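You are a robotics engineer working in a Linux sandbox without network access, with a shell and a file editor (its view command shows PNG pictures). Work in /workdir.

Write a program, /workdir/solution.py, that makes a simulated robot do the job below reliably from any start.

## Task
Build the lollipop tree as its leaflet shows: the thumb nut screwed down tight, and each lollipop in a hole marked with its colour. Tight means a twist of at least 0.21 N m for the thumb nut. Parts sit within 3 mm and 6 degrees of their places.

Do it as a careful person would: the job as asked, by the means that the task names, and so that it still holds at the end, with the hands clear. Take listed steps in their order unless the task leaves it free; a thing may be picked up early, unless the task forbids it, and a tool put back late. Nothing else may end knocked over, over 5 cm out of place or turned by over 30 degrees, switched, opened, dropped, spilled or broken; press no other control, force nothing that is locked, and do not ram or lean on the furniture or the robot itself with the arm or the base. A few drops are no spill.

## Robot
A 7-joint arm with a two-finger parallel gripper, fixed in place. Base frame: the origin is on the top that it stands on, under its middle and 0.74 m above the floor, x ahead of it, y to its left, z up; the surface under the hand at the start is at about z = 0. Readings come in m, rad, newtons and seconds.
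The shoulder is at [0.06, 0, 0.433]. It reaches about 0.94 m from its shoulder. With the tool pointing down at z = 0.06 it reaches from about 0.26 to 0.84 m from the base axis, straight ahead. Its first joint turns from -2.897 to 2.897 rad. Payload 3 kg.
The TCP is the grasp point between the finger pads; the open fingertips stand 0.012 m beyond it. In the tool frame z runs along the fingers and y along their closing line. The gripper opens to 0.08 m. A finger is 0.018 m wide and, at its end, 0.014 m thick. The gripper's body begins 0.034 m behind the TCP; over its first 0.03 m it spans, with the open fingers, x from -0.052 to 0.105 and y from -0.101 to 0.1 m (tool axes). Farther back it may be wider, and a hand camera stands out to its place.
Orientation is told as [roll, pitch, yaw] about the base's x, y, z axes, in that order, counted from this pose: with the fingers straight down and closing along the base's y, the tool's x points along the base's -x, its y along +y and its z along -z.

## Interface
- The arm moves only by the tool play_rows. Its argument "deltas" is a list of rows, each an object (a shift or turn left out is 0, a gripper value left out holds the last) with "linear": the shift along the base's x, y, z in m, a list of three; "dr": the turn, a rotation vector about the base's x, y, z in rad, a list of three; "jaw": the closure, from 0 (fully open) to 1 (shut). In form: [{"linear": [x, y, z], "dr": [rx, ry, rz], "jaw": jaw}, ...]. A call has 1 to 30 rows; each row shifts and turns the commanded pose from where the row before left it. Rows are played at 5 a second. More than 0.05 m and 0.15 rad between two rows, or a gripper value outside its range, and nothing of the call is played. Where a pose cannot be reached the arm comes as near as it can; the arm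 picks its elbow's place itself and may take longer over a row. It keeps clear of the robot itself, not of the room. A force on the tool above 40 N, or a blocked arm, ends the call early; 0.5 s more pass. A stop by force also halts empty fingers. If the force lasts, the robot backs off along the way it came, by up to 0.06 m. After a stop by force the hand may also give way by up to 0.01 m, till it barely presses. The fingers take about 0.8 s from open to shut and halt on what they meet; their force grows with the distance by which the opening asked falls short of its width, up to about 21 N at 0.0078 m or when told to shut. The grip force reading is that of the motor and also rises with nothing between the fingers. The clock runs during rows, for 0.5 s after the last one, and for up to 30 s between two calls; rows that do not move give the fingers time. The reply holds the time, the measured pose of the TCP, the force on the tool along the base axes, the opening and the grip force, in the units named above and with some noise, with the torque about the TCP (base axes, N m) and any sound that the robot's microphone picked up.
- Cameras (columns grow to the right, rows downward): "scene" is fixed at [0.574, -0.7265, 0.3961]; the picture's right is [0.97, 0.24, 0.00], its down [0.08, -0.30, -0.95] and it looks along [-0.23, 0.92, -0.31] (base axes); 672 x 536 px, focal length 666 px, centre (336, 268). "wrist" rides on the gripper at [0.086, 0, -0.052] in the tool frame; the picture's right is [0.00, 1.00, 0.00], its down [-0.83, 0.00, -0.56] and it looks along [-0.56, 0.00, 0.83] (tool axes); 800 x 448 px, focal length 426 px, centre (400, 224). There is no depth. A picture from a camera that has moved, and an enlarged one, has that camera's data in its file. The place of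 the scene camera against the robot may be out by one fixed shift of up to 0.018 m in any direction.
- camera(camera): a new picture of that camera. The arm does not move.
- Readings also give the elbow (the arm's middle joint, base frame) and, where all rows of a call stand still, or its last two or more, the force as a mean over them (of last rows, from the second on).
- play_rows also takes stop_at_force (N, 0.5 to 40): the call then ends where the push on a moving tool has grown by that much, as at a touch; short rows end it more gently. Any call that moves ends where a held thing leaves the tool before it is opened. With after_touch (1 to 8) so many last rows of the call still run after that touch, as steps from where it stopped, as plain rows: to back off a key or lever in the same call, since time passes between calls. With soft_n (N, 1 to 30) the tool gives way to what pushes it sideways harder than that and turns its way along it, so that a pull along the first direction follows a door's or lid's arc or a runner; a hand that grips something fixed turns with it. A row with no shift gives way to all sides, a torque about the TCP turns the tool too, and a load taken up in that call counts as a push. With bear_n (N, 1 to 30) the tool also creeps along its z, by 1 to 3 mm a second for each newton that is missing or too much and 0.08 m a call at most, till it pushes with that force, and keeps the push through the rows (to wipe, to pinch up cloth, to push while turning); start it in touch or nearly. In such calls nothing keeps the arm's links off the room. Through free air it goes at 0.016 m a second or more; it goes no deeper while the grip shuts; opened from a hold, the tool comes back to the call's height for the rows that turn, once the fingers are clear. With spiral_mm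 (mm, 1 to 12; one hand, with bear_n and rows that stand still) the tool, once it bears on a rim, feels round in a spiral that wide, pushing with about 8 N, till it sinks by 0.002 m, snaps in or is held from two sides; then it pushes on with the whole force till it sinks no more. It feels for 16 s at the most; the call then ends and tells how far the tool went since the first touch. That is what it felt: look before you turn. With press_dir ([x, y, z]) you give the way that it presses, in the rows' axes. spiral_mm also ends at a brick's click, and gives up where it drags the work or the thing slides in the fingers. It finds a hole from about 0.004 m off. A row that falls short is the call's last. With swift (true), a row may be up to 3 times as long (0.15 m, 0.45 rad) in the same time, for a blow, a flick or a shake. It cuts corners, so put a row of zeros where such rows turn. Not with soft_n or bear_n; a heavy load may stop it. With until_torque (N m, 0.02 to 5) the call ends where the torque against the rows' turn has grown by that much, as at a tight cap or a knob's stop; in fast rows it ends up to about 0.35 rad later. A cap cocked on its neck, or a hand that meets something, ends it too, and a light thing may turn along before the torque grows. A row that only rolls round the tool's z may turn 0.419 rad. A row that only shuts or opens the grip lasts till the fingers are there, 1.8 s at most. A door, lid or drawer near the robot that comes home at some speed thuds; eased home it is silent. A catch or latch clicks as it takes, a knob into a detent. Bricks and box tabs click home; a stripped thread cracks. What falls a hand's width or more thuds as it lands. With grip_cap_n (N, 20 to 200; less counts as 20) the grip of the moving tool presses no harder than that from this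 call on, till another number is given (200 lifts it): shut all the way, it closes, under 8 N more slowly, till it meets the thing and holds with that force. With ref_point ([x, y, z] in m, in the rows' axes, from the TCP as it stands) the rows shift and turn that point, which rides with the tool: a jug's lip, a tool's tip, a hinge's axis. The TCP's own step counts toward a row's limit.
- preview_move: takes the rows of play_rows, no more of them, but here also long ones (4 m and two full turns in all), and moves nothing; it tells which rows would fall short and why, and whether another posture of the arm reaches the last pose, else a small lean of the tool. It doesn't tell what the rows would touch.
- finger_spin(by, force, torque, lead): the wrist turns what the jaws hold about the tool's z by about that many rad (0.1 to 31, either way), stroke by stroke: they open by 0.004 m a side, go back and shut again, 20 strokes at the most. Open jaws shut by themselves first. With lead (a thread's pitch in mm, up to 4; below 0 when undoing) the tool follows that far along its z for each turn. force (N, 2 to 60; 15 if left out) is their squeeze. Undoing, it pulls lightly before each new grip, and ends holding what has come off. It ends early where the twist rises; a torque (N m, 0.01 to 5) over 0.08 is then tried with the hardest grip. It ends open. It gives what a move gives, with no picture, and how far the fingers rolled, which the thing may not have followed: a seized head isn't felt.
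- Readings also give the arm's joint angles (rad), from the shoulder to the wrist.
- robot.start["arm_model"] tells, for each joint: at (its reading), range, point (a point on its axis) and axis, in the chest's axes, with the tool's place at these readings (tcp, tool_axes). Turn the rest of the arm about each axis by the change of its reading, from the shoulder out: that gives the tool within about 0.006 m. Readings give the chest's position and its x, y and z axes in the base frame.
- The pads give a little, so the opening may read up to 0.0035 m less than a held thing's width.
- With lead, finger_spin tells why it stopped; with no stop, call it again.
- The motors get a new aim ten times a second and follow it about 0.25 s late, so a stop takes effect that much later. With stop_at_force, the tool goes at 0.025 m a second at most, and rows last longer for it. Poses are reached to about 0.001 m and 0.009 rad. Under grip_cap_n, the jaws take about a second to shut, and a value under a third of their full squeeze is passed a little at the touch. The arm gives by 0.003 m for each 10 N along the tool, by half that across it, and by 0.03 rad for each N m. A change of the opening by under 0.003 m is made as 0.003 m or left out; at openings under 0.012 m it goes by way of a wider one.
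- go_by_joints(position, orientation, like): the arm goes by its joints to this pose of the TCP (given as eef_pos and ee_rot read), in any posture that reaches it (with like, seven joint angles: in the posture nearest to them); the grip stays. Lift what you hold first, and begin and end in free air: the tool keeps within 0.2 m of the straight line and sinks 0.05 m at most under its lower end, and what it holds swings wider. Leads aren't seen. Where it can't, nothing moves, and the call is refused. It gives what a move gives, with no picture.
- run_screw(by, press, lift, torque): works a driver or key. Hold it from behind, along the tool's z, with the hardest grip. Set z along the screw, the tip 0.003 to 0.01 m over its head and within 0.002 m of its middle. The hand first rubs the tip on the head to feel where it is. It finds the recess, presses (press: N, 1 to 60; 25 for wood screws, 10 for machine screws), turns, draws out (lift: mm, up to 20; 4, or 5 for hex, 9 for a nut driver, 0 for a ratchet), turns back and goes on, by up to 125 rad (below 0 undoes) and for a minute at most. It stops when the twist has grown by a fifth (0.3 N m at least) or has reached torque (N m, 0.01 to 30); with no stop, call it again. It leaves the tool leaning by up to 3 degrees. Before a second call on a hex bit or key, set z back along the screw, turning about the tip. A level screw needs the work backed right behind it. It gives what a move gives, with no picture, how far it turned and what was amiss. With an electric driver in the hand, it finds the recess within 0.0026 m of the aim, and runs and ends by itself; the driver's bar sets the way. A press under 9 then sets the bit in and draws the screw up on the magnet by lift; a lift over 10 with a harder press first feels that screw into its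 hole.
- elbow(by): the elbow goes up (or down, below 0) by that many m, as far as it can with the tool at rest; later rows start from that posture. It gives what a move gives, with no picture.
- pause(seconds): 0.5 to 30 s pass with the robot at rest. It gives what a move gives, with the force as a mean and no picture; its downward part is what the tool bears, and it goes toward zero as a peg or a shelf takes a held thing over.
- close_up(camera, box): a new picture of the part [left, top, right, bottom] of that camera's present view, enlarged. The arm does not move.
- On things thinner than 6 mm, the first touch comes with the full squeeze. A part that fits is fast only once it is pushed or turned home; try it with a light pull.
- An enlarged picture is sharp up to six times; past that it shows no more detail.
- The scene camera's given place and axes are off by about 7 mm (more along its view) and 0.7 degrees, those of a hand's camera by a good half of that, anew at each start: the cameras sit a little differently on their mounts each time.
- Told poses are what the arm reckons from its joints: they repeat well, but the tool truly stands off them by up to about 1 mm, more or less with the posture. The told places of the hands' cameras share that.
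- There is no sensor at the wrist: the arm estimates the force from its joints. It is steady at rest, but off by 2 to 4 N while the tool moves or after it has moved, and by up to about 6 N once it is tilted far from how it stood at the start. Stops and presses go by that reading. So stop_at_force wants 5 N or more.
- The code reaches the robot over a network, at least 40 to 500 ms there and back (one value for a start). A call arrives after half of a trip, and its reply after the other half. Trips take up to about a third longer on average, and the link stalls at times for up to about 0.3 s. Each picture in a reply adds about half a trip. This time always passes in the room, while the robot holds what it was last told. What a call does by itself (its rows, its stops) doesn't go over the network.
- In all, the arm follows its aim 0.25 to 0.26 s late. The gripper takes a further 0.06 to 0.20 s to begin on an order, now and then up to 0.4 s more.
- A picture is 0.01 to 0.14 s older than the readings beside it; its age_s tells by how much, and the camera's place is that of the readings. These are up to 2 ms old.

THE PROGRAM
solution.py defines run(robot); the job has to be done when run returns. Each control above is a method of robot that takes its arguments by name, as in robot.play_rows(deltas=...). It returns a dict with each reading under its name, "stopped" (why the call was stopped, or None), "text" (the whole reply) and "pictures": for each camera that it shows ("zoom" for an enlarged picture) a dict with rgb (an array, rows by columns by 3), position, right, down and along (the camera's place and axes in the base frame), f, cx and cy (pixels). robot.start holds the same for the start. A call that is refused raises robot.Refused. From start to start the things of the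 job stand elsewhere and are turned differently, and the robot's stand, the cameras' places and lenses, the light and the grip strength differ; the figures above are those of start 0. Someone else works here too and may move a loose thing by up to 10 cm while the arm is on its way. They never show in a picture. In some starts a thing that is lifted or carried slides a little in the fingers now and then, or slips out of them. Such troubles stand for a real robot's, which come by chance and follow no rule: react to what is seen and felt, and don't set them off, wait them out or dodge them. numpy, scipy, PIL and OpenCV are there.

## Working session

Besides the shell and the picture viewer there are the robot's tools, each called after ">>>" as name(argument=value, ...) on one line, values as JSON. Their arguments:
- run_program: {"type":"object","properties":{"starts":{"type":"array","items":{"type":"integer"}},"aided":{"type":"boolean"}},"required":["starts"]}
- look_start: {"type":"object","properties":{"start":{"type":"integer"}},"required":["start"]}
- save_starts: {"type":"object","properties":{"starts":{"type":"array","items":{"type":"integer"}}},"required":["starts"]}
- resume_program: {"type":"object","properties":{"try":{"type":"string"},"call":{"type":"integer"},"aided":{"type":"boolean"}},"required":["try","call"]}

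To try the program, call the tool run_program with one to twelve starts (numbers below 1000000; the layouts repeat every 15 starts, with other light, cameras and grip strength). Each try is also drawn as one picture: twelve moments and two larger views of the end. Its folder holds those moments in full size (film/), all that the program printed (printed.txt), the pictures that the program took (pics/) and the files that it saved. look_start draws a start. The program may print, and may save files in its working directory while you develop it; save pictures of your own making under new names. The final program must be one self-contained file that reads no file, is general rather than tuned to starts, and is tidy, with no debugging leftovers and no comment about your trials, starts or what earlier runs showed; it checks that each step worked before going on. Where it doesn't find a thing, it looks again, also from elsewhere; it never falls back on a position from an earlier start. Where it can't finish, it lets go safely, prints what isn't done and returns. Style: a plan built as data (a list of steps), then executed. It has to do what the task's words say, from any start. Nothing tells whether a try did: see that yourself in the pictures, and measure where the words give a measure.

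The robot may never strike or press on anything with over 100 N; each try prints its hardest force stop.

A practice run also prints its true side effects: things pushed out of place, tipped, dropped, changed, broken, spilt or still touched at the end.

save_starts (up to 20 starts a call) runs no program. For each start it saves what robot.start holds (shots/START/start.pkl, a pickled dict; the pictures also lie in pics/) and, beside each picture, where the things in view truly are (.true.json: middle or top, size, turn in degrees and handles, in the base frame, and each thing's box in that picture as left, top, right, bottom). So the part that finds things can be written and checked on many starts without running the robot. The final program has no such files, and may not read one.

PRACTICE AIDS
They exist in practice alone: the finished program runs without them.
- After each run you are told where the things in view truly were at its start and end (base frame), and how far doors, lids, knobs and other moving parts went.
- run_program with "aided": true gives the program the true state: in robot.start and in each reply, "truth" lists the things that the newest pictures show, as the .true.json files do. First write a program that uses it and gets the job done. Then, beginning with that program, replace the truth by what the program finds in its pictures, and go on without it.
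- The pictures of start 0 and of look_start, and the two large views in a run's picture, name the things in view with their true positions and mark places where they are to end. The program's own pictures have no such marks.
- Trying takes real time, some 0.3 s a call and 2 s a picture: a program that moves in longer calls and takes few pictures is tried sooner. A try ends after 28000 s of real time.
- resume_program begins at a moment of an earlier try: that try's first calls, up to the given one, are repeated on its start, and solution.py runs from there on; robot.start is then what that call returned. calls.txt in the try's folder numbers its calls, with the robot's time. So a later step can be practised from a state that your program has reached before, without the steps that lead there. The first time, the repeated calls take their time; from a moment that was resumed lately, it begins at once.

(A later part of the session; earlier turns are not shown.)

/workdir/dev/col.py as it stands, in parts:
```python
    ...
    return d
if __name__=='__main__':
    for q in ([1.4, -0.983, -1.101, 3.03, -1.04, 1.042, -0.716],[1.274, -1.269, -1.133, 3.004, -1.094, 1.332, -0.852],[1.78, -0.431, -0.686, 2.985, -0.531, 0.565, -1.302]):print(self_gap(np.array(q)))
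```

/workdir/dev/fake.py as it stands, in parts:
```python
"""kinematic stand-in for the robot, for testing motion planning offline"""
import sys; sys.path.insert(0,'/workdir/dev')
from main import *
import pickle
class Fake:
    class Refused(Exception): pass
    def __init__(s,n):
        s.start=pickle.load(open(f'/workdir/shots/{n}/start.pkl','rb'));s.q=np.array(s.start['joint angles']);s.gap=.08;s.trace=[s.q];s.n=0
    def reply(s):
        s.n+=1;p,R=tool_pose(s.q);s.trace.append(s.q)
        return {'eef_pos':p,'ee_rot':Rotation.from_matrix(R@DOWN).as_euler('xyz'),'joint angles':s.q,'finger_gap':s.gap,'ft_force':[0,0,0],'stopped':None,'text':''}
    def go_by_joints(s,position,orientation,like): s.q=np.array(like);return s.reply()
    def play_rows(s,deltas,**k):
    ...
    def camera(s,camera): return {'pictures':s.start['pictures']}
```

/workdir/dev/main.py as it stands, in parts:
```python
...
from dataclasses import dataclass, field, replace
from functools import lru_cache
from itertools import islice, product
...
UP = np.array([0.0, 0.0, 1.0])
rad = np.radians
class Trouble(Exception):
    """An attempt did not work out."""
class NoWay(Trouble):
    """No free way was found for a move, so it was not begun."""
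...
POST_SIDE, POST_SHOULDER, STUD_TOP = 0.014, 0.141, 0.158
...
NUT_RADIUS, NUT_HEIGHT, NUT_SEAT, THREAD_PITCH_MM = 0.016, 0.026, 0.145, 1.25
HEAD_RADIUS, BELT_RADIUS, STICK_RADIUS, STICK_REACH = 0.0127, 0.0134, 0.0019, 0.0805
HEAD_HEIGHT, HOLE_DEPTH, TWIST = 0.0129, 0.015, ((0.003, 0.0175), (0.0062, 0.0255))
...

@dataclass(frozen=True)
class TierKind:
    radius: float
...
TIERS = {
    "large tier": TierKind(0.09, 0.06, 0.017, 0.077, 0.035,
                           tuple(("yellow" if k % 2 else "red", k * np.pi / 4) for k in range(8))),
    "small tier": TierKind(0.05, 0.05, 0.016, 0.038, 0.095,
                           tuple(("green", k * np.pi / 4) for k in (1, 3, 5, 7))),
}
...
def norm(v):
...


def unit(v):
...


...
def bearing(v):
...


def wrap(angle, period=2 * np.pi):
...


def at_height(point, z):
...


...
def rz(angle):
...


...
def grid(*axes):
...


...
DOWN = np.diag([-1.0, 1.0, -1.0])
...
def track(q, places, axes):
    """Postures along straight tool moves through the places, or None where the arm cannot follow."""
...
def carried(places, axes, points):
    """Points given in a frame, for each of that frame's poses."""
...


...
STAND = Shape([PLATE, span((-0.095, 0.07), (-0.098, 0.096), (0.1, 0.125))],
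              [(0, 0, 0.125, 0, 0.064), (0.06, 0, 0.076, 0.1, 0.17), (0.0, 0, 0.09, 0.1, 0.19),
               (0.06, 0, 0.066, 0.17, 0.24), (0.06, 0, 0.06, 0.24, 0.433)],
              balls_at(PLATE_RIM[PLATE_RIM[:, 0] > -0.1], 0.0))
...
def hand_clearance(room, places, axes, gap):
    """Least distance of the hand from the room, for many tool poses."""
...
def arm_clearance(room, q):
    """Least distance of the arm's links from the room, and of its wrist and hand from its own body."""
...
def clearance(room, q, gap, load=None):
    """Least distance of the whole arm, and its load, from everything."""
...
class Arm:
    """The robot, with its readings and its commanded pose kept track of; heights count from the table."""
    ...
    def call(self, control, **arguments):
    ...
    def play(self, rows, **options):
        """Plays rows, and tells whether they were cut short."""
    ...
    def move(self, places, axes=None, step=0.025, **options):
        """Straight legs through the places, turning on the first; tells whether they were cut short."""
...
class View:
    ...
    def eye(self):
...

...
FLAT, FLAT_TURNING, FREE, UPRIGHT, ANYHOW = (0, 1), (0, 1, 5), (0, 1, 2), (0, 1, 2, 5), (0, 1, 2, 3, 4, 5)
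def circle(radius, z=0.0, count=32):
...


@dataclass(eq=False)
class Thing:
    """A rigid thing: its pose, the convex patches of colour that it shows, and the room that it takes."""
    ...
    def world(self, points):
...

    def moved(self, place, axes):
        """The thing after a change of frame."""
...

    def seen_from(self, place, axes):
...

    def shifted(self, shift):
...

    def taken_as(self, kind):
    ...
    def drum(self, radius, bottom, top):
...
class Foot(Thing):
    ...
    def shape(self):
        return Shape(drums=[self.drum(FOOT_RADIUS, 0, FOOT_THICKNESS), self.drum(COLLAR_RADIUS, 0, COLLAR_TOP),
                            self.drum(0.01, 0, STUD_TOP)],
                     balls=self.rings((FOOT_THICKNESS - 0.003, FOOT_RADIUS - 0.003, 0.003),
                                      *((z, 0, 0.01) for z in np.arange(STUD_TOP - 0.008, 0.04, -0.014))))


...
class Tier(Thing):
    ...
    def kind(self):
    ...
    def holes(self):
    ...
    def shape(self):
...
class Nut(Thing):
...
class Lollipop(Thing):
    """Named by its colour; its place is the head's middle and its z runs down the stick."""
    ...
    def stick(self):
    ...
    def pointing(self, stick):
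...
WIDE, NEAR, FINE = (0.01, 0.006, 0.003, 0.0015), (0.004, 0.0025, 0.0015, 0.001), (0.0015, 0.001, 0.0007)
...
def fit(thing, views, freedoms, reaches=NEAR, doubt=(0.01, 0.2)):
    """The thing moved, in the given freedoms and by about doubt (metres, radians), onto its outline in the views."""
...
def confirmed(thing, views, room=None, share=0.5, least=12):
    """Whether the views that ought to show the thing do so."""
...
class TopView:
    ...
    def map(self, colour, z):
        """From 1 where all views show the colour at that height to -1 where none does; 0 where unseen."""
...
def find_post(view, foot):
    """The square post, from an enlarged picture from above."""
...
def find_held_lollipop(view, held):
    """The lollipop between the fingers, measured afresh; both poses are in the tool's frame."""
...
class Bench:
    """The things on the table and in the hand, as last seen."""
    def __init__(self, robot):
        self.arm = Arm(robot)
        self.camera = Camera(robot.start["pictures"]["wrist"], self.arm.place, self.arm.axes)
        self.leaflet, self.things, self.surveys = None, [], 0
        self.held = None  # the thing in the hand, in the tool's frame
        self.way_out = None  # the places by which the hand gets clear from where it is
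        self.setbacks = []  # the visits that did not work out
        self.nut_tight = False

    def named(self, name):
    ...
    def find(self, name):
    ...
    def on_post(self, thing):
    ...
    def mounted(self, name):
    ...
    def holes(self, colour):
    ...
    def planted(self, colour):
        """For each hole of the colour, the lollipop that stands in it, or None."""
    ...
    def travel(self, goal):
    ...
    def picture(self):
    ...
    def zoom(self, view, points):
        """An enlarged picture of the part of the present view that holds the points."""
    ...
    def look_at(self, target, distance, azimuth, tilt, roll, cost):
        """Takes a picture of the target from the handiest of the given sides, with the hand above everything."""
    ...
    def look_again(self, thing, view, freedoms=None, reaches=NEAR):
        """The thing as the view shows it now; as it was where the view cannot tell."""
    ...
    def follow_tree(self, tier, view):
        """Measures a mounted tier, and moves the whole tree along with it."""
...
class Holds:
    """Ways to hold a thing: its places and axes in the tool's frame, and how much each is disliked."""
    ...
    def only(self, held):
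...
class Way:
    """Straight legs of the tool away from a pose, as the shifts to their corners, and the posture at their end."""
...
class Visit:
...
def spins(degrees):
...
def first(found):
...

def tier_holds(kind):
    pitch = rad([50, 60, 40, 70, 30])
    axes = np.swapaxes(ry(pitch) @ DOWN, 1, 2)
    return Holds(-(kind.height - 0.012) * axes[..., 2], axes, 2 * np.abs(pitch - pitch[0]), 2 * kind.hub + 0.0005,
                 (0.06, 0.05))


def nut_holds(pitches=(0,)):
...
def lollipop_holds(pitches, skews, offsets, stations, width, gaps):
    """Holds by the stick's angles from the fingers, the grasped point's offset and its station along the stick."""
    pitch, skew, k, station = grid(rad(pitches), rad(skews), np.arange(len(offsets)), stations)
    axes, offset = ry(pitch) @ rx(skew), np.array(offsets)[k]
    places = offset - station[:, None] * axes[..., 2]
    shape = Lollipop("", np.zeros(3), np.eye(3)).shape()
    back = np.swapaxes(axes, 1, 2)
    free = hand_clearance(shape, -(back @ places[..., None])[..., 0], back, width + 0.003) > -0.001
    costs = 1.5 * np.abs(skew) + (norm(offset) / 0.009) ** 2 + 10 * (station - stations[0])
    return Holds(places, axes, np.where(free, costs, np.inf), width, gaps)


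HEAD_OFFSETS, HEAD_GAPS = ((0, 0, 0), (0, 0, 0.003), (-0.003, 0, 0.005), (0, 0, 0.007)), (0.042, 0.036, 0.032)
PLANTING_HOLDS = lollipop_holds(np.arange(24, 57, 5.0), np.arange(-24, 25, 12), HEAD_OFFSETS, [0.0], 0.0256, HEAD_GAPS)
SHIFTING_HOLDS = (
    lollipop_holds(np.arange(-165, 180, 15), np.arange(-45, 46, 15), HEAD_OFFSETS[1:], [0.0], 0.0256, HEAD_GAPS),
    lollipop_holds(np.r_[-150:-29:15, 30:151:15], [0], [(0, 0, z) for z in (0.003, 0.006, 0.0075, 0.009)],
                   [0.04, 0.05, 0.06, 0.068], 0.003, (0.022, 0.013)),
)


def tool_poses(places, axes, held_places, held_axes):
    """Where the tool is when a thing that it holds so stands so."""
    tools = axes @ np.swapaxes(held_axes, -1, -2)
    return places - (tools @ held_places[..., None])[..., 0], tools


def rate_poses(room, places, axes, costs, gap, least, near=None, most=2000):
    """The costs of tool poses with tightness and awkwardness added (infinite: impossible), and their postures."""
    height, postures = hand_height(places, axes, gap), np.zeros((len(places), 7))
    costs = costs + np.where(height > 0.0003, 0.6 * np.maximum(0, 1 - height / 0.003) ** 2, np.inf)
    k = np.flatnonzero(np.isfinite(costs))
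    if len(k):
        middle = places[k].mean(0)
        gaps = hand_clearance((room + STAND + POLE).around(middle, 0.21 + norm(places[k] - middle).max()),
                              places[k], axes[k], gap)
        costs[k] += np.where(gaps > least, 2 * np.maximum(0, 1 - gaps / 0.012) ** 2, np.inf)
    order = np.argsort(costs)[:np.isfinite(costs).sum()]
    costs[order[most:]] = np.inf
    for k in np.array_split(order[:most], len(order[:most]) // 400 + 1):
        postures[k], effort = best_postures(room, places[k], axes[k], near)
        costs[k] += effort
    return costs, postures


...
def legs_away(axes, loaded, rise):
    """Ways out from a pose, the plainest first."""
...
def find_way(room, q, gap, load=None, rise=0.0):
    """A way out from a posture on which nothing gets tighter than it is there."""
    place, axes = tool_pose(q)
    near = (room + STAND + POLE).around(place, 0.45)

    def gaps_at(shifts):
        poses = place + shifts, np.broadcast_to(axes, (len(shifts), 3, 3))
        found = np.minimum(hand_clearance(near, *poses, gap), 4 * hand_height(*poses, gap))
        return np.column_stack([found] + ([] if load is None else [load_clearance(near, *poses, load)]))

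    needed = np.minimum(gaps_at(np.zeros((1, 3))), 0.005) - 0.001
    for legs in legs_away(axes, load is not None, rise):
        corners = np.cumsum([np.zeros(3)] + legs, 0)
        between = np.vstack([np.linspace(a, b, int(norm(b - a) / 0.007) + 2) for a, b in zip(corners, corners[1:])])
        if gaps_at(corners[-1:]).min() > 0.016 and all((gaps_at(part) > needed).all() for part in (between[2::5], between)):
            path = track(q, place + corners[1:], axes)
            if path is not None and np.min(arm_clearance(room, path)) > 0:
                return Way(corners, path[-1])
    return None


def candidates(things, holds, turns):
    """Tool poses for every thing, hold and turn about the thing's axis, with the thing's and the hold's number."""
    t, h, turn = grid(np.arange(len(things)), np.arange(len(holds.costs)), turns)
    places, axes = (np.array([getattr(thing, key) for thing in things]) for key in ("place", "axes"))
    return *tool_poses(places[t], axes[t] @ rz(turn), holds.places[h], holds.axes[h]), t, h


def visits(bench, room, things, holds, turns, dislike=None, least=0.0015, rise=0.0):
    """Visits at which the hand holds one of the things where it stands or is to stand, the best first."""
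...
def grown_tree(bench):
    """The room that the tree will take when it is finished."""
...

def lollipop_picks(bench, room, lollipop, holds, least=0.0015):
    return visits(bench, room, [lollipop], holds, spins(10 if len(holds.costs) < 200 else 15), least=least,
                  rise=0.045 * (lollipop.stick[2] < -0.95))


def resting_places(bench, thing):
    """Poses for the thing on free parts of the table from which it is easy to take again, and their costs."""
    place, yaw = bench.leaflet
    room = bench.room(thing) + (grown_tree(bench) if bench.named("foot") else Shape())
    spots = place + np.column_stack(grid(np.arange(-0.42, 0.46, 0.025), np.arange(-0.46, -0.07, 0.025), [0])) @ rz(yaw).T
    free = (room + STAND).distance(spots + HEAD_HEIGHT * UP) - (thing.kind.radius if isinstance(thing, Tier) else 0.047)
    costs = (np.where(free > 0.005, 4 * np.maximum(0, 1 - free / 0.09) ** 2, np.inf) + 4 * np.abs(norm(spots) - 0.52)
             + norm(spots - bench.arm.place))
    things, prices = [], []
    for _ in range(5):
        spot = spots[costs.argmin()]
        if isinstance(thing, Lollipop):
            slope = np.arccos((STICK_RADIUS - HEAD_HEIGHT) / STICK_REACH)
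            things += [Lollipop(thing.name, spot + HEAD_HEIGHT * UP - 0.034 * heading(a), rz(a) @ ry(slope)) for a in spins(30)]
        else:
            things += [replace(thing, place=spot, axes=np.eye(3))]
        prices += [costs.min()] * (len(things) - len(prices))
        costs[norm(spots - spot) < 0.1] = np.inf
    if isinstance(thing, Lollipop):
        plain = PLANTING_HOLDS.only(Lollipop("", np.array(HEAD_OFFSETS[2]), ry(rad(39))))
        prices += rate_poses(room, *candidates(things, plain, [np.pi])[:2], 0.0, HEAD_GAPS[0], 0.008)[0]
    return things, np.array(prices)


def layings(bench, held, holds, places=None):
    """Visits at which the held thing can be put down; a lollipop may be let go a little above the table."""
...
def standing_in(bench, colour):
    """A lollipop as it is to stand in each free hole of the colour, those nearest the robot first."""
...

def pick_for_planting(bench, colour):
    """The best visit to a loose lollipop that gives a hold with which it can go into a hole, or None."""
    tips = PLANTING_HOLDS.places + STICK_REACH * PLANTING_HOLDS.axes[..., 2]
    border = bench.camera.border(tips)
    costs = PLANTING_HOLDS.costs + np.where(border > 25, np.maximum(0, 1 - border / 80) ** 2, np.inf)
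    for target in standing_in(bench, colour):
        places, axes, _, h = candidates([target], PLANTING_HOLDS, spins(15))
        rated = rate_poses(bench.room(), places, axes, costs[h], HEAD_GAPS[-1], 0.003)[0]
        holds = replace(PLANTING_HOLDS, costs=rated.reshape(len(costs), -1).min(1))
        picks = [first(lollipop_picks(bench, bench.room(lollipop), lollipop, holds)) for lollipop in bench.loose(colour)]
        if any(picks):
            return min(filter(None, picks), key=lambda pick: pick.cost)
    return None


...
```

View /workdir/dev/t.png

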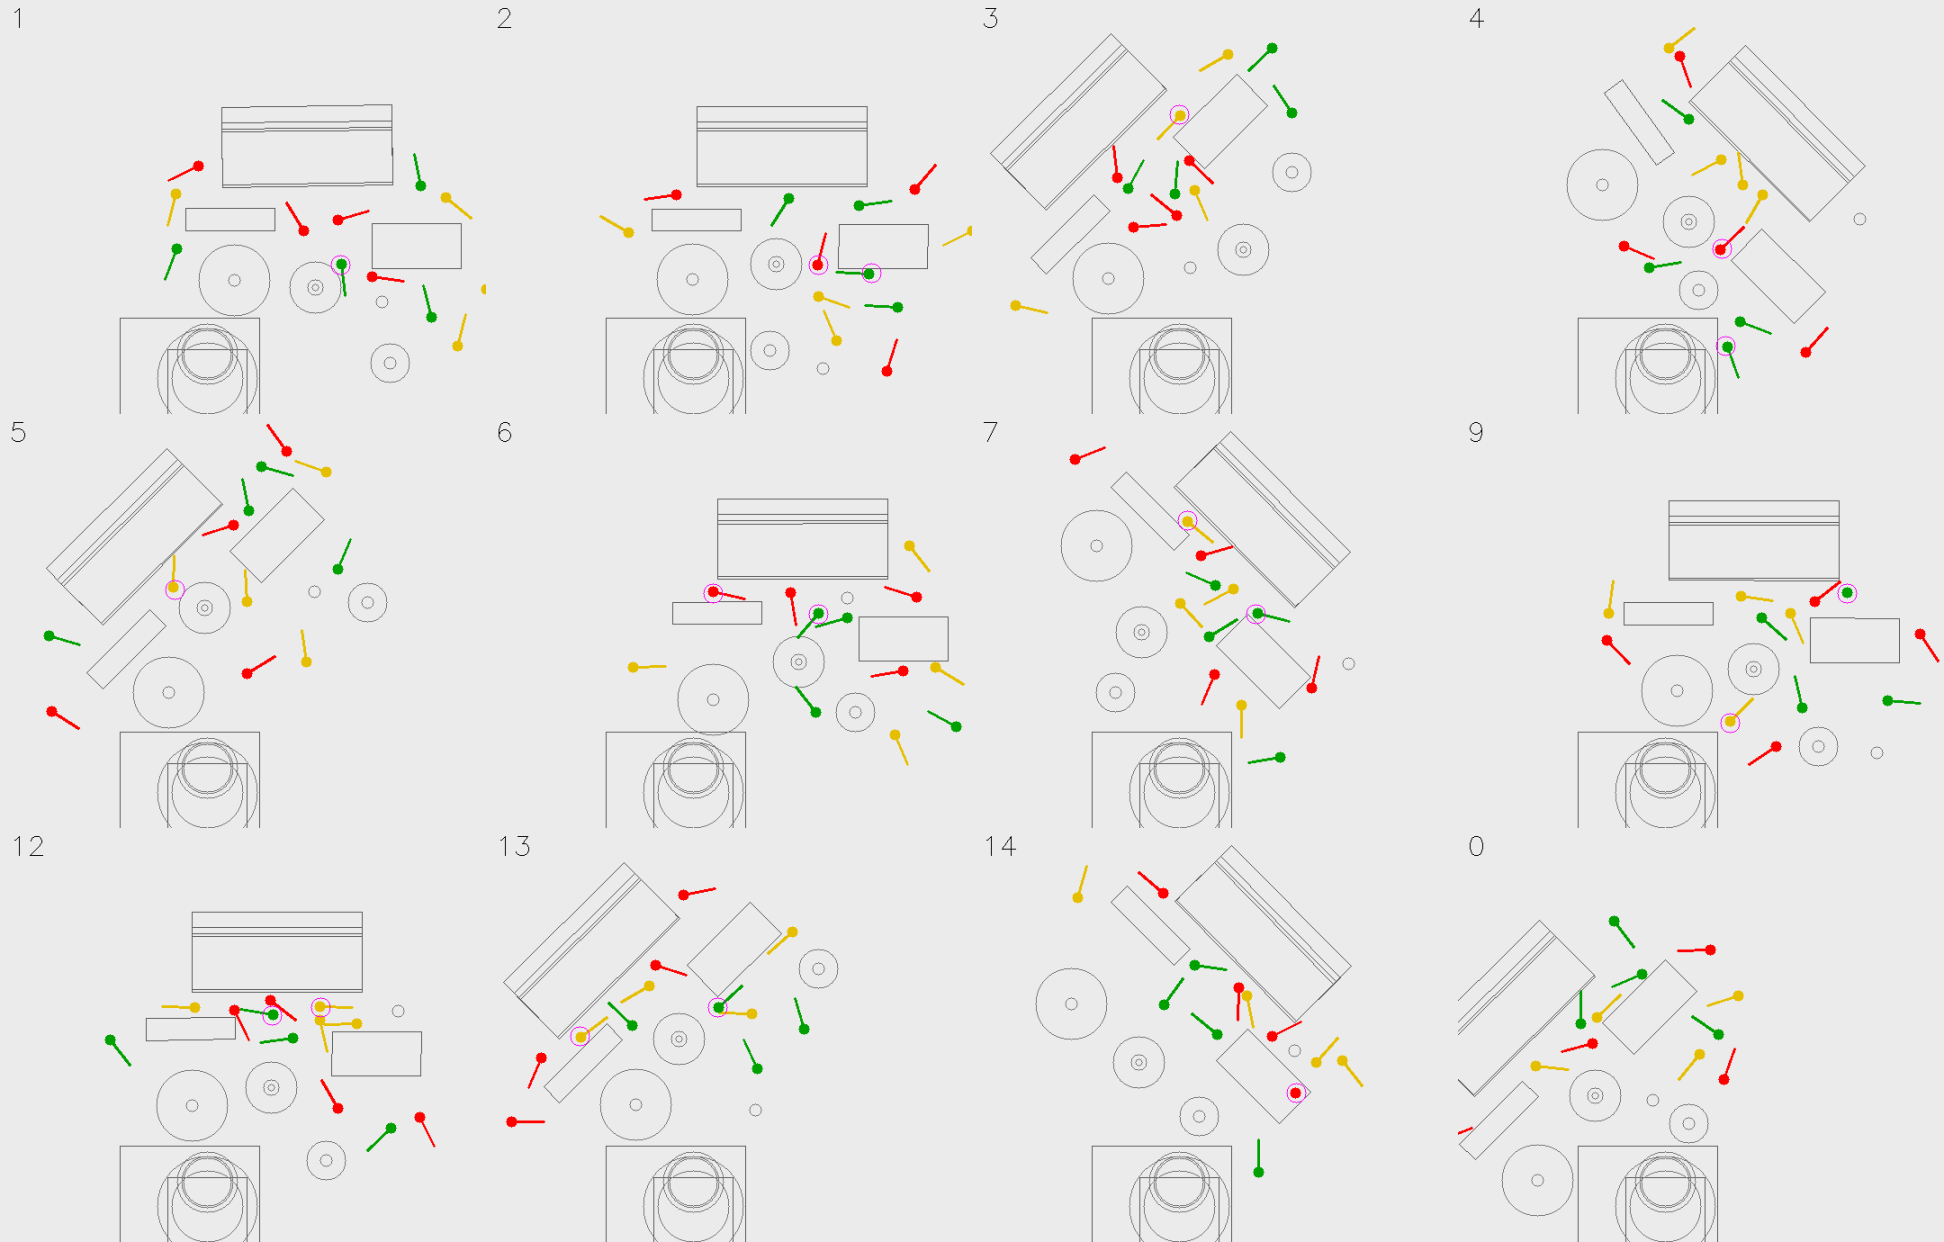

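```bash
cd /workdir; python - <<'E'
p='/workdir/src/h_plan.py';s=open(p).read()
s=s.replace('''    pitch = rad([50, 60, 40, 70, 30])
''','''    pitch = rad([57, 50, 64, 72, 40, 30])
''')
s=s.replace('''    back = np.swapaxes(axes, 1, 2)
    free = hand_clearance(shape, -(back @ places[..., None])[..., 0], back, width + 0.003) > -0.001
    costs = 1.5 * np.abs(skew) + (norm(offset) / 0.009) ** 2 + 10 * (station - stations[0])
    return Holds(places, axes, np.where(free, costs, np.inf), width, gaps)
''','''    hands = tool_poses(np.zeros(3), np.eye(3), places, axes)
    free = (hand_clearance(shape, *hands, width + 0.003) > -0.001) & (hand_clearance(shape, *hands, gaps[-1]) > 0.0005)
    costs = 1.5 * np.abs(skew) + (norm(offset * (1.5, 0, 1)) / 0.009) ** 2 + 10 * (station - stations[0])
    return Holds(places[free], axes[free], costs[free], width, gaps)
''')
a=s.index('def tool_poses');b=s.index('def rate_poses');tp=s[a:b];s=s[:a]+s[b:]
s=s.replace('def tier_holds',tp+'def tier_holds')
s=s.replace('''    lollipop_holds(np.arange(-165, 180, 15), np.arange(-45, 46, 15), HEAD_OFFSETS[1:], [0.0], 0.0256, HEAD_GAPS),
''','''    lollipop_holds(np.arange(-165, 180, 15), np.arange(-45, 46, 15), HEAD_OFFSETS[1:], [0.0], 0.0256, HEAD_GAPS),
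    lollipop_holds(np.arange(-165, 180, 15), [-75, -65, -55, -45, 45, 55, 65, 75],
                   [(x, 0, z) for x in (-0.0055, -0.003, 0.003, 0.0055) for z in (0.005, 0.0075)], [0.0], 0.0256, HEAD_GAPS),
''')
a=s.index('    needed = np.minimum(gaps_at');b=s.index('def candidates')
s=s[:a]+'''    needed = np.minimum(gaps_at(np.zeros((1, 3))), 0.005) - 0.001
    if rise:
        needed[:, 1:][needed[:, 1:] < 0] = -1  # what is threaded on or stuck in something
    for legs in legs_away(axes, load is not None, rise):
        corners = np.cumsum([np.zeros(3)] + legs, 0)
        between = np.vstack([np.linspace(a, b, int(norm(b - a) / 0.007) + 2) for a, b in zip(corners, corners[1:])])
        if gaps_at(corners[-1:]).min() > 0.016 and all((gaps_at(part) > needed).all() for part in (between[2::5], between)):
            path = track(q, place + corners[1:], axes)
            if path is not None and np.min(arm_clearance(room, path)) > 0:
                return Way(corners, path[-1])
    return None


'''+s[b:]
a=s.index('def lollipop_picks');b=s.index('def resting_places')
s=s[:a]+'''def drawing_out(bench, thing):
    """How far a thing has to go straight up before it is free."""
    if isinstance(thing, Lollipop):
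        return 0.045 * (thing.stick[2] < -0.95)
    return (STUD_TOP + 0.03 - thing.place[2]) * bench.on_post(thing)


def picks(bench, room, thing, holds, least=0.0015, dislike=None):
    return visits(bench, room, [thing], holds, spins(10), dislike, least, drawing_out(bench, thing))


def fittings(bench, room, targets, holds, turns, dislike=None):
    return visits(bench, room, targets, holds, turns, dislike, 0.001, drawing_out(bench, targets[0]))


def fit_for(room, target, holds, turns):
    """The holds, each with the cost added of bringing the thing to its target with it."""
    places, axes, _, h = candidates([target], holds, turns)
    costs = rate_poses(room, places, axes, holds.costs[h], holds.gaps[-1], 0.003)[0]
    return replace(holds, costs=costs.reshape(len(holds.costs), -1).min(1))


'''+s[b:]
a=s.index('def pick_for_planting')
s=s[:a]+'''def cheapest(found):
    return min(filter(None, found), key=lambda visit: visit.cost, default=None)


def planting_holds(camera):
    """The holds in which the camera sees the whole stick."""
    border = camera.border(PLANTING_HOLDS.places + STICK_REACH * PLANTING_HOLDS.axes[..., 2])
    return replace(PLANTING_HOLDS, costs=PLANTING_HOLDS.costs + np.where(border > 25, np.maximum(0, 1 - border / 80) ** 2, np.inf))


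def pick_for_planting(bench, colour):
    """The best visit to a loose lollipop that gives a hold with which it can go into a hole, or None."""
    for target in standing_in(bench, colour):
        holds = fit_for(bench.room(), target, planting_holds(bench.camera), spins(15))
        pick = cheapest(first(picks(bench, bench.room(lollipop), lollipop, holds)) for lollipop in bench.loose(colour))
        if pick and pick.cost < 6:
            return pick
    return None


def pick_for_shifting(bench, lollipop, room, least):
    """A visit to the lollipop that gives a hold with which it can be laid down in a better place, or None."""
    places = resting_places(bench, lollipop)
    found = [pick for holds in SHIFTING_HOLDS for pick in islice(picks(bench, room, lollipop, holds, least), 5)]
    return first(pick for pick in sorted(found, key=lambda pick: pick.cost)
                 if first(layings(bench, pick.held, pick.holds, places)))
'''
open(p,'w').write(s)
p='/workdir/src/e_things.py';s=open(p).read()
s=s.replace('''                            self.drum(0.01, 0, STUD_TOP)],''','''                            self.drum(0.01, 0, NUT_SEAT), self.drum(0.004, 0, STUD_TOP)],''')
s=s.replace('''*((z, 0, 0.01) for z in np.arange(STUD_TOP - 0.008, 0.04, -0.014))))''','''(STUD_TOP - 0.003, 0, 0.005),
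                                      *((z, 0, 0.01) for z in np.arange(POST_SHOULDER, 0.04, -0.014))))''')
open(p,'w').write(s)
p='/workdir/src/g_bench.py';s=open(p).read()
s=s.replace('''        self.held = None  # the thing in the hand, in the tool's frame
''','''        self.held, self.holds = None, None  # the thing in the hand, in the tool's frame, and the kind of its hold
''')
open(p,'w').write(s)
E
cat > src/i_hand.py <<'E'


# ---------------------------------------------------------------- taking and leaving things

EMPTY_GAP = 0.0012
LOLLIPOP_COLOURS = ("green", "red", "yellow")


def need(visit, what):
    if visit is None:
        raise NoWay(f"there is no way to {what}")
    return visit


def come_in(bench, way, place, axes, short=0.0):
    """Feels its way in from the end of a way to a pose, or to a little short of it."""
    arm, bench.way_out = bench.arm, place + way.shifts
    goal = place + short * unit(way.shifts[1])
    for _ in range(2):
        corners = bench.way_out[1:1 + present_leg(bench)][::-1]
        if not arm.move(np.vstack([corners, goal]), axes, stop_at_force=8) or norm(arm.place - goal) < 0.003:
            return
    raise Trouble("the hand met something on its way in")


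def present_leg(bench):
    away, lengths = norm(bench.way_out - bench.arm.place), norm(np.diff(bench.way_out, axis=0))
    return int(np.argmin(away[:-1] + away[1:] - lengths))


def withdraw(bench):
    if bench.way_out is not None:
        corners, bench.way_out = bench.way_out[1 + present_leg(bench):], None
        if bench.arm.move(corners, step=0.02):
            raise Trouble("the hand was stopped on its way out")


def approach(bench, visit):
    """Brings the open fingers round a thing after a last look at it, and returns the thing as seen."""
    bench.setbacks.append(visit)
    bench.arm.grip(visit.gap)
    bench.travel(visit.empty.q)
    seen = bench.look_again(visit.thing, bench.picture())
    come_in(bench, visit.empty, *tool_poses(seen.place, seen.axes, visit.held.place, visit.held.axes))
    return seen


def take(bench, visit):
    arm, seen = bench.arm, approach(bench, visit)
    arm.grip(0)
    if arm.gap < EMPTY_GAP or abs(arm.gap - visit.holds.width) > 0.004:
        arm.grip(visit.gap)
        raise Trouble(f"the fingers did not get the {seen.title}")
    held = seen.seen_from(arm.place, arm.axes)
    bench.held, bench.holds = held.shifted((visit.held.place - held.place) * (0, 1, 0)), visit.holds
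    bench.things.remove(visit.thing)
    bench.way_out = arm.aim[0] + visit.loaded.shifts
    withdraw(bench)
    check_hold(bench)
    bench.setbacks.pop()


def check_hold(bench):
    if bench.arm.gap < max(EMPTY_GAP, bench.holds.width - 0.005):
        raise Trouble(f"the {bench.held.title} slipped in the fingers")


def carry(bench, visit):
    """Carries the held thing to the start of a visit's way in."""
    bench.travel(visit.loaded.q)
    check_hold(bench)
    bench.held = visit.held


def press_down(bench, place, step, force):
    """Goes down to a little below the place or to a touch, and tells how far above the place the tool stopped."""
    arm = bench.arm
    arm.move(at_height(arm.aim[0], place[2] - 0.006), step=step, stop_at_force=force)
    check_hold(bench)
    return arm.place[2] - place[2]


def let_go(bench, visit, thing):
    bench.arm.grip(visit.gap)
    bench.held = None
    bench.things.append(thing)
    bench.way_out = bench.arm.aim[0] + visit.empty.shifts
    withdraw(bench)


def put_down(bench):
    """Puts the held thing on a free part of the table, and returns it."""
    visit = need(first(layings(bench, bench.held, bench.holds)), f"put the {bench.held.title} down")
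    bench.travel(visit.loaded.q)
    with suppress(Trouble):
        come_in(bench, visit.loaded, visit.place, visit.axes)
    let_go(bench, visit, visit.thing)
    return visit.thing


def shift(bench, visit):
    """Moves a lollipop to where it is easy to take."""
    take(bench, visit)
    lollipop = put_down(bench)
    seen = bench.look_again(lollipop, bench.picture(), reaches=WIDE)
    lollipop.place, lollipop.axes = at_height(seen.place, HEAD_HEIGHT), seen.axes


def shift_neighbour(bench, things, pick_in):
    """Shifts a lollipop that keeps the hand from one of the things; tells whether there was one to shift."""
    loose = bench.loose(*LOLLIPOP_COLOURS)
    for thing in things:
        visit = pick_in(thing, bench.room(thing, *loose))
        if visit:
            places = visit.place + np.vstack([np.linspace(0, way.shifts[1], 6) for way in (visit.empty, visit.loaded)])
            poses, load = (places, np.broadcast_to(visit.axes, (12, 3, 3))), visit.held.shape().balls
            gaps = {other: min(hand_clearance(other.shape(), *poses, visit.gap).min(),
                               (other.shape().distance(carried(*poses, load[:, :3])) - load[:, 3]).min())
                    for other in loose if other is not thing}
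            for other in sorted((other for other in gaps if gaps[other] < 0.02), key=gaps.get):
                pick = pick_for_shifting(bench, other, bench.room(other), 0.0005)
                if pick:
                    shift(bench, pick)
                    return True
    return False


def free_lollipop(bench, lollipops):
    """Shifts one of the lollipops, or one that is in their way, to where it is easy to take."""
    def shift_one(least, *ignored):
        pick = cheapest(pick_for_shifting(bench, one, bench.room(one, *ignored), least) for one in lollipops)
        if pick:
            shift(bench, pick)
        return pick

    need(shift_one(0.0015) or shift_neighbour(bench, lollipops, lambda one, room: pick_for_shifting(bench, one, room, 0.001))
         or shift_one(-0.0005) or shift_one(-0.0005, *bench.loose(*LOLLIPOP_COLOURS)), f"take a {lollipops[0].title}")


def recover(bench):
    """Gets the hand clear and empty after a trouble, and looks at everything again."""
    arm = bench.arm
    with suppress(Trouble):
        withdraw(bench)
    if bench.held is not None and arm.gap > EMPTY_GAP:
        put_down(bench)
    bench.held = None
    for rise in (0.16, 0.1, 0.05) if arm.place[2] < 0.2 else ():
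        path = track(arm.q, [arm.place + rise * UP], arm.axes)
        gaps = None if path is None else clearance(bench.room(), path, arm.gap)
        if path is not None and gaps.min() > min(gaps[0], 0.01) - 0.001:
            arm.move(arm.aim[0] + rise * UP)
            break
    bench.survey()
E
cat > src/j_steps.py <<'E'


# ---------------------------------------------------------------- the steps

TIGHT_TWIST = 0.3
TIP_SEARCH = ((0, 0), (0, 0), (0.0025, 0), (-0.0025, 0), (0, 0.0025), (0, -0.0025))


def crowding(bench):
    """The lollipops so near the foot that the tree would keep the hand from them."""
    foot, loose = bench.find("foot"), bench.loose(*LOLLIPOP_COLOURS)
    room, holds = bench.room(*loose, *(t for t in bench.things if isinstance(t, (Tier, Nut)))) + grown_tree(bench), planting_holds(bench.camera)
    return [lollipop for lollipop in loose if norm((lollipop.place - foot.place)[:2]) < 0.22
            and not first(picks(bench, room, lollipop, holds, 0.003))]


def clear_round_foot(bench):
    with suppress(NoWay):
        lollipops = [] if bench.mounted("large tier") else crowding(bench)
        if lollipops:
            return free_lollipop(bench, lollipops)
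    bench.foot_clear = True


def measure_post(bench):
    """Looks down on the post for its exact place and the heading of its flats."""
    foot = bench.find("foot")
    distance, azimuth, tilt, roll = grid([0.15, 0.19, 0.25], spins(45), rad([0, 6, 12]), spins(20))
    distance, azimuth, tilt, roll = (a[(tilt > 0) | (azimuth == 0)] for a in (distance, azimuth, tilt, roll))
    view = bench.look_at(foot.place + POST_SHOULDER * UP, distance, azimuth, tilt, roll, 8 * distance + 8 * tilt)
    seen = bench.look_again(foot, view, reaches=WIDE)
    post = find_post(bench.zoom(view, seen.world(circle(0.016, POST_SHOULDER))), seen)
    foot.place, foot.axes = post.place, post.axes


def pick_for_post(bench, thing, target, holds, turns, dislike=None):
    """Takes a tier or the nut so that it can go on the post; where a lollipop is in the way, shifts that first."""
    def pick_in(thing, room):
        return first(pick for pick in picks(bench, room, thing, fit_for(room, target, holds, spins(15)), dislike=dislike)
                     if first(fittings(bench, room, [target], holds.only(pick.held), turns)))

    while not (pick := pick_in(thing, bench.room(thing))):
        need(shift_neighbour(bench, [thing], pick_in) or None, f"take the {thing.title}")
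    take(bench, pick)


def measure_held_tier(bench):
    view = bench.picture()
    tier = fit(bench.held.moved(*view.hand), [view], ANYHOW, WIDE, (0.002, 0.04))
    if not confirmed(tier, [view]):
        raise Trouble(f"the {tier.name} is askew in the fingers")
    bench.held = fit(tier.taken_as(WholeTier), [view], ANYHOW, FINE, (0.001, 0.02)).taken_as(Tier).seen_from(*view.hand)


def feel_for_post(bench):
    bench.arm.play([{}] * 5, bear_n=10, spiral_mm=4, press_dir=[0, 0, -1])


def mount_tier(bench, name):
    if name == "large tier" and not bench.on_post(bench.find(name)):
        measure_post(bench)
    tier, foot = bench.find(name), bench.find("foot")
    seat = Tier(name, at_height(foot.place, tier.kind.seat), foot.axes)
    pick_for_post(bench, tier, seat, tier_holds(tier.kind), spins(90),
                  lambda places, axes, _: 0.6 * np.abs(wrap(bearing(axes[..., 2]) - tier.yaw, np.pi / 2)))
    measure_held_tier(bench)
    visit = need(first(fittings(bench, bench.room(), [seat], bench.holds.only(bench.held), spins(90))), f"mount the {name}")
    carry(bench, visit)
    measure_held_tier(bench)
    place, axes = tool_poses(seat.place, seat.axes, bench.held.place, bench.held.axes)
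    come_in(bench, visit.loaded, place, axes, short=STUD_TOP + 0.006 - seat.place[2])
    for attempt in range(4):
        above = press_down(bench, place, 0.004, 10)
        if above < 0.003:
            break
        if attempt % 2:
            feel_for_post(bench)
    if abs(above) > 0.004:
        raise Trouble(f"the {name} did not slide down to its seat")
    let_go(bench, visit, seat)
    bench.follow_tree(seat, bench.picture())


def stroke_room(bench, place):
    """How much a hand over the post is disliked for what its strokes would pass, and for a wrist with no turn left."""
    turns = rz(spins(10)) @ DOWN
    gaps = hand_clearance(bench.room(*bench.named("nut"), *bench.named("foot")) + STAND, np.tile(place, (36, 1)), turns, 0.048)

    def dislike(places, axes, _):
        swept = wrap(bearing(axes[:, None, :, 0]) - bearing(turns[..., 0]) - 1.4)
        return np.where(np.abs(swept) < 1.6, 3 * np.maximum(0, 1 - gaps / 0.012) ** 2, 0).max(1)
    return dislike


def screw_nut(bench):
    arm, nut = bench.arm, bench.find("nut")
    seat = Nut("nut", at_height(bench.find("foot").place, NUT_SEAT), np.eye(3))
    strokes = stroke_room(bench, seat.place + 0.016 * UP)
    if bench.on_post(nut):
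        visit = need(first(picks(bench, bench.room(nut), nut, nut_holds(), dislike=strokes)), "reach the nut")
        approach(bench, visit)
        bench.things.remove(nut)
    else:
        pick_for_post(bench, nut, seat, nut_holds(), spins(10))
        visit = need(first(fittings(bench, bench.room(), [seat], bench.holds.only(bench.held), spins(10), strokes)), "fit the nut")
        carry(bench, visit)
        axis = bench.follow_tree(bench.find("small tier"), bench.picture()).place
        place, axes = tool_poses(at_height(axis, NUT_SEAT), seat.axes, bench.held.place, bench.held.axes)
        come_in(bench, visit.loaded, place, axes, short=STUD_TOP + 0.006 - NUT_SEAT)
        if press_down(bench, place, 0.002, 6) > 0.011:
            feel_for_post(bench)
        if not 0.002 < arm.place[2] - place[2] < 0.012:
            raise Trouble("the nut did not settle on the stud")
    bench.held, start = None, arm.place[2]
    bench.things.append(seat)
    for _ in range(6):
        reply = arm.call("finger_spin", by=31, force=15, torque=TIGHT_TWIST, lead=THREAD_PITCH_MM)
        if reply["stopped"]:
            break
    arm.aim = arm.place, arm.axes
    bench.way_out = arm.place + np.array([0 * UP, 0.06 * UP])
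    withdraw(bench)
    view = bench.picture()
    for name in TIERS:
        bench.follow_tree(bench.find(name), view)
    height = bench.look_again(seat, view, (2,), WIDE).place[2]
    if "torque" not in (reply["stopped"] or "") or abs(height - NUT_SEAT) > 0.003:
        raise Trouble("the nut did not come tight in its seat")
    bench.nut_tight = True


def measure_over_table(bench):
    """Measures the held lollipop against the bare table."""
    bench.travel(need(first(layings(bench, bench.held, bench.holds)), "a free part of the table").loaded.q)
    check_hold(bench)
    bench.held = find_held_lollipop(bench.picture(), bench.held)


def hover_over_hole(bench, colour):
    """Holds the lollipop's tip just over a free hole, and returns the visit and a picture from there."""
    for look in range(3):
        visit = need(first(fittings(bench, bench.room(), standing_in(bench, colour), bench.holds.only(bench.held), spins(7.5),
                                    lambda places, axes, hole: 2.0 * hole)), f"plant the {bench.held.title}")
        carry(bench, visit)
        come_in(bench, visit.loaded, visit.place, visit.axes, short=HOLE_DEPTH + 0.008)
        view = bench.picture()
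        if look == 2 or norm(find_held_lollipop(view, bench.held).tip - bench.held.tip) < 0.002:
            return visit, view
        withdraw(bench)
        measure_over_table(bench)


def put_tip_in(bench, hole, eye):
    """Lowers the stick into the hole; where its tip lands beside the hole, tries again round that spot."""
    arm, ahead = bench.arm, bearing(hole - eye)
    for offset in TIP_SEARCH:
        aim = hole + rz(ahead) @ (*offset, 0.004)
        for _ in range(3):
            miss = aim - bench.held.moved(arm.place, arm.axes).tip
            if norm(miss) < 0.0008:
                break
            arm.move(arm.aim[0] + miss, step=0.004)
        above = press_down(bench, arm.place - (HOLE_DEPTH + 0.004) * UP, 0.002, 6)
        if above < HOLE_DEPTH / 2:
            return
        tip = bench.held.moved(arm.place, arm.axes).tip
        sight = unit(tip - arm.place - arm.axes @ bench.camera.seat)
        bench.held = bench.held.shifted(np.clip((hole[2] - tip[2]) / sight[2], -0.005, 0.005) * sight @ arm.axes)
        arm.move(arm.aim[0] + 0.004 * UP)
    raise Trouble(f"the {bench.held.title} did not find its hole")


def plant_lollipop(bench, colour):
    if not bench.loose(colour):
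        raise Trouble(f"no {colour} lollipop was found")
    pick = pick_for_planting(bench, colour)
    if pick is None:
        return free_lollipop(bench, bench.loose(colour))
    take(bench, pick)
    bench.setbacks.append(pick)
    found = find_held_lollipop(bench.picture(), bench.held)
    if norm(found.tip - bench.held.tip) < 0.005:
        bench.held = found
    else:
        measure_over_table(bench)
    visit, view = hover_over_hole(bench, colour)
    tier, k = min(bench.holes(colour), key=lambda hole: norm(hole[0].holes()[hole[1]][1] - visit.thing.tip))
    put_tip_in(bench, bench.follow_tree(tier, view).holes()[k][1], view.eye)
    lollipop = Lollipop(colour, tier.holes()[k][1] + (STICK_REACH - HOLE_DEPTH) * UP, DOWN)
    let_go(bench, visit, lollipop)
    bench.look_again(lollipop.taken_as(WrappedHead), bench.picture(), FREE, WIDE)
    bench.setbacks.remove(pick)


# ---------------------------------------------------------------- the plan

@dataclass(frozen=True)
class Step:
    goal: str
    act: Callable
    done: Callable
    vital: bool = True  # whether the later steps depend on it
    attempts: int = 6


PLAN = [
    Step("the parts found", Bench.survey, lambda bench: bench.surveys > 0),
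    Step("room round the foot", clear_round_foot, lambda bench: bench.foot_clear, vital=False, attempts=12),
    *(Step(f"the {name} on the post", partial(mount_tier, name=name), partial(Bench.mounted, name=name)) for name in TIERS),
    Step("the thumb nut tight", screw_nut, lambda bench: bench.nut_tight),
    *(Step(f"{colour} lollipop {count} in its hole", partial(plant_lollipop, colour=colour),
           lambda bench, colour=colour, count=count: sum(map(bool, bench.planted(colour))) >= count, vital=False, attempts=10)
      for colour in LOLLIPOP_COLOURS for count in (1, 2, 3, 4)),
]


def carry_out(bench, step):
    """Works at a step until it is done or its attempts are used up; tells whether it is done."""
    for _ in range(step.attempts):
        if step.done(bench):
            break
        try:
            step.act(bench)
        except Trouble as trouble:
            print(f"{step.goal}: {trouble}; looking again")
            with suppress(Trouble):
                recover(bench)
    return step.done(bench)


def run(robot):
    bench = Bench(robot)
    for _ in range(2):
        for step in PLAN:
            if not carry_out(bench, step) and step.vital:
                break
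        with suppress(Trouble):
            recover(bench)
        undone = [step.goal for step in PLAN if not step.done(bench)]
        if not undone:
            print("The tree is built.")
            return
    print("Not done:", "; ".join(undone))
E
sed -i 's/from functools import lru_cache/from functools import lru_cache, partial/' src/a_head.py
sed -i 's/        self.nut_tight = False/        self.foot_clear = self.nut_tight = False/' src/g_bench.py
sed -i 's/^@dataclass\nclass Visit/X/' src/h_plan.py
python - <<'E'
p='/workdir/src/h_plan.py';s=open(p).read()
s=s.replace("@dataclass\nclass Visit","@dataclass(eq=False)\nclass Visit")
open(p,'w').write(s)
E
dev/build.sh
cat > dev/sim.py <<'E'
"""runs the real steps against a kinematic fake with perfect perception"""
import sys; sys.path.insert(0,'/workdir/dev')
import main as M
from main import *
import pickle,time
from fake import Fake
np.set_printoptions(precision=2,suppress=True,linewidth=220)
def desc(v):
    h=v.held;return '%s %s c%.1f gap%d a%d f%d off%s legs%d/%d'%(v.thing.name,v.thing.place,v.cost,v.gap*1e3,np.degrees(np.arctan2(h.axes[0,2],h.axes[2,2])),np.degrees(np.arcsin(h.axes[1,2])),(h.place*1e3).round().astype(int),len(v.empty.shifts)-1,len(v.loaded.shifts)-1)
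class V:
    def __init__(s,b): s.hand=b.arm.place,b.arm.axes;s.eye=b.arm.place+b.arm.axes@b.camera.seat
def simulate(s,verbose,prep=None):
    R=Fake(s);b=Bench(R);b.camera,b.leaflet,b.things=pickle.load(open(f'/workdir/dev/bench{s}.pkl','rb'));b.surveys=1
    for t in b.things:
        if isinstance(t,Lollipop): t.axes=t.pointing(t.stick).axes
    if prep: prep(b)
    log=[];st=dict(w=0,shift=0,surv=0)
    def survey(self): st['surv']+=1
    Bench.survey=survey;Bench.picture=lambda self:V(self);Bench.look_again=lambda self,t,*a,**k:t
    M.find_held_lollipop=lambda v,h:h;M.measure_held_tier=lambda b:None;M.measure_post=lambda b:None
    g=Arm.grip
    def grip(self,gap): self.gap=R.gap=gap or st['w']
    Arm.grip=grip
    def press(b,place,*a):
        z=place[2]+(0.008 if b.held.name=='nut' else 0);b.arm.move(at_height(b.arm.aim[0],z));return z-place[2]
    M.press_down=press
    def spin(**k): r=R.reply();r['stopped']='torque';return r
    R.finger_spin=spin
    def wrapf(n):
        f=ORIG[n]
        def w(b,v,*a):
            st['w']=v.holds.width;st['shift']+=n=='shift'
            if verbose>1 or (verbose and (n=='shift' or v.cost>4)): print('  ',s,n,desc(v),flush=True)
            return f(b,v,*a)
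        setattr(M,n,w)
    for n in ORIG: wrapf(n)
    t0=time.time();ok=True
    for step in PLAN:
        if not carry_out(b,replace(step,attempts=step.attempts)): print(s,'FAILED',step.goal);ok=False;break
    print(s,'ok' if ok else 'BAD','shifts',st['shift'],'surveys',st['surv'],'calls',R.n,'%.0fs'%(time.time()-t0),flush=True)
    return b
ORIG={n:getattr(M,n) for n in ('take','shift','carry')}
if __name__=='__main__':
    for s in map(int,sys.argv[2:]): simulate(s,int(sys.argv[1]))
E
export OMP_NUM_THREADS=1 OPENBLAS_NUM_THREADS=1; python dev/sim.py 2 8 > /tmp/o1 2>&1 & python dev/sim.py 1 4 > /tmp/o2 2>&1; wait; cat /tmp/o1 /tmp/o2 | uniq -c
```

```text
      1    8 shift red [ 0.36 -0.17  0.01] c0.2 gap42 a75 f0 off[0 0 3] legs1/1
      1    8 take red [ 0.36 -0.17  0.01] c0.2 gap42 a75 f0 off[0 0 3] legs1/1
      1    8 shift yellow [0.51 0.14 0.01] c1.0 gap36 a-90 f0 off[0 0 7] legs1/1
      1    8 take yellow [0.51 0.14 0.01] c1.0 gap36 a-90 f0 off[0 0 7] legs1/1
      1    8 shift green [0.45 0.16 0.01] c1.3 gap22 a-90 f0 off[40  0  7] legs1/1
      1    8 take green [0.45 0.16 0.01] c1.3 gap22 a-90 f0 off[40  0  7] legs1/1
      1    8 take large tier [0.26 0.13 0.  ] c0.5 gap60 a116 f0 off[-43   0  21] legs2/1
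      1    8 carry large tier [ 0.41 -0.03  0.04] c0.2 gap60 a116 f0 off[-43   0  21] legs1/1
      1    8 take small tier [ 0.48 -0.2   0.  ] c0.1 gap60 a123 f0 off[-32   0  21] legs1/1
      1    8 carry small tier [ 0.41 -0.03  0.1 ] c0.1 gap60 a123 f0 off[-32   0  21] legs1/1
      1    8 take nut [ 0.55 -0.37  0.  ] c0.9 gap52 a180 f0 off[ 0  0 16] legs1/1
      1    8 carry nut [ 0.41 -0.03  0.14] c1.1 gap52 a-179 f0 off[ 0  0 16] legs2/1
      1    8 take green [ 0.66 -0.33  0.01] c0.8 gap42 a49 f0 off[-3  0  5] legs1/1
      1    8 carry green [ 0.37 -0.03  0.18] c0.2 gap42 a49 f0 off[-3  0  5] legs1/1
      1    8 take green [ 0.78 -0.22  0.01] c2.7 gap42 a54 f24 off[0 0 7] legs1/1
      1    8 carry green [0.41 0.01 0.18] c0.5 gap42 a54 f24 off[0 0 7] legs1/1
      1    8 shift green [0.64 0.03 0.01] c2.0 gap42 a90 f45 off[3 0 5] legs1/1
      1    8 take green [0.64 0.03 0.01] c2.0 gap42 a90 f45 off[3 0 5] legs1/1
      1    8 take green [ 0.47 -0.25  0.01] c0.7 gap42 a49 f0 off[-3  0  5] legs1/1
      1    8 carry green [ 0.41 -0.07  0.18] c0.4 gap42 a49 f0 off[-3  0  5] legs1/1
      1    8 shift green [ 0.54 -0.11  0.01] c2.6 gap13 a90 f0 off[-40   0   9] legs1/1
      1    8 take green [ 0.54 -0.11  0.01] c2.6 gap13 a90 f0 off[-40   0   9] legs1/1
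      1    8 take green [ 0.63 -0.31  0.01] c0.7 gap42 a49 f0 off[-3  0  5] legs1/1
      1    8 carry green [ 0.45 -0.03  0.18] c0.2 gap42 a49 f0 off[-3  0  5] legs1/1
      1    8 take red [ 0.33 -0.25  0.01] c1.1 gap42 a49 f0 off[-3  0  5] legs1/1
      1    8 carry red [0.35 0.02 0.12] c0.5 gap42 a48 f0 off[-3  0  5] legs1/1
      1    8 take red [0.56 0.05 0.01] c1.5 gap42 a54 f12 off[-3  0  5] legs2/1
      1    8 carry red [ 0.35 -0.09  0.12] c0.4 gap42 a54 f11 off[-3  0  5] legs1/1
      1    8 take red [0.23 0.28 0.01] c2.4 gap32 a49 f0 off[0 0 7] legs1/1
      1    8 carry red [0.46 0.02 0.12] c0.4 gap42 a49 f0 off[0 0 7] legs1/1
      1    8 shift red [0.39 0.38 0.01] c1.2 gap42 a-119 f-14 off[-3  0  5] legs2/2
      1    8 take red [0.39 0.38 0.01] c1.2 gap42 a-119 f-14 off[-3  0  5] legs2/2
      1    8 take red [ 0.29 -0.24  0.01] c1.1 gap42 a34 f0 off[-3  0  5] legs2/1
      1    8 carry red [ 0.46 -0.09  0.12] c0.3 gap42 a34 f0 off[-3  0  5] legs1/1
      1    8 take yellow [ 0.4  -0.36  0.01] c1.7 gap42 a54 f0 off[-3  0  5] legs1/1
      1    8 carry yellow [0.41 0.05 0.12] c2.5 gap42 a54 f0 off[-3  0  5] legs1/2
      1    8 take yellow [ 0.81 -0.05  0.01] c2.2 gap36 a54 f23 off[0 0 7] legs2/1
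      1    8 carry yellow [ 0.33 -0.03  0.12] c0.8 gap42 a53 f24 off[0 0 7] legs2/2
      1    8 take yellow [ 0.7  -0.04  0.01] c2.4 gap32 a54 f-24 off[-3  0  5] legs1/1
      1    8 carry yellow [ 0.41 -0.11  0.12] c0.4 gap42 a54 f-24 off[-3  0  5] legs1/2
      1    8 take yellow [0.12 0.34 0.01] c2.2 gap32 a54 f24 off[-3  0  5] legs1/1
      1    8 carry yellow [ 0.48 -0.03  0.12] c0.3 gap42 a53 f24 off[-3  0  5] legs1/2
      1 8 ok shifts 6 surveys 0 calls 225 59s
      1    4 shift yellow [ 0.54 -0.14  0.01] c0.3 gap42 a75 f0 off[0 0 3] legs1/1
      1    4 shift yellow [ 0.45 -0.24  0.01] c0.5 gap42 a90 f0 off[0 0 3] legs1/1
      1    4 shift yellow [ 0.48 -0.19  0.01] c1.3 gap36 a-75 f30 off[0 0 3] legs1/1
      1    4 shift red [ 0.32 -0.14  0.01] c1.7 gap32 a-90 f30 off[0 0 3] legs1/1
      6 the thumb nut tight: there is no way to take the nut; looking again
      1 4 FAILED the thumb nut tight
      1 4 BAD shifts 4 surveys 6 calls 52 19s
```

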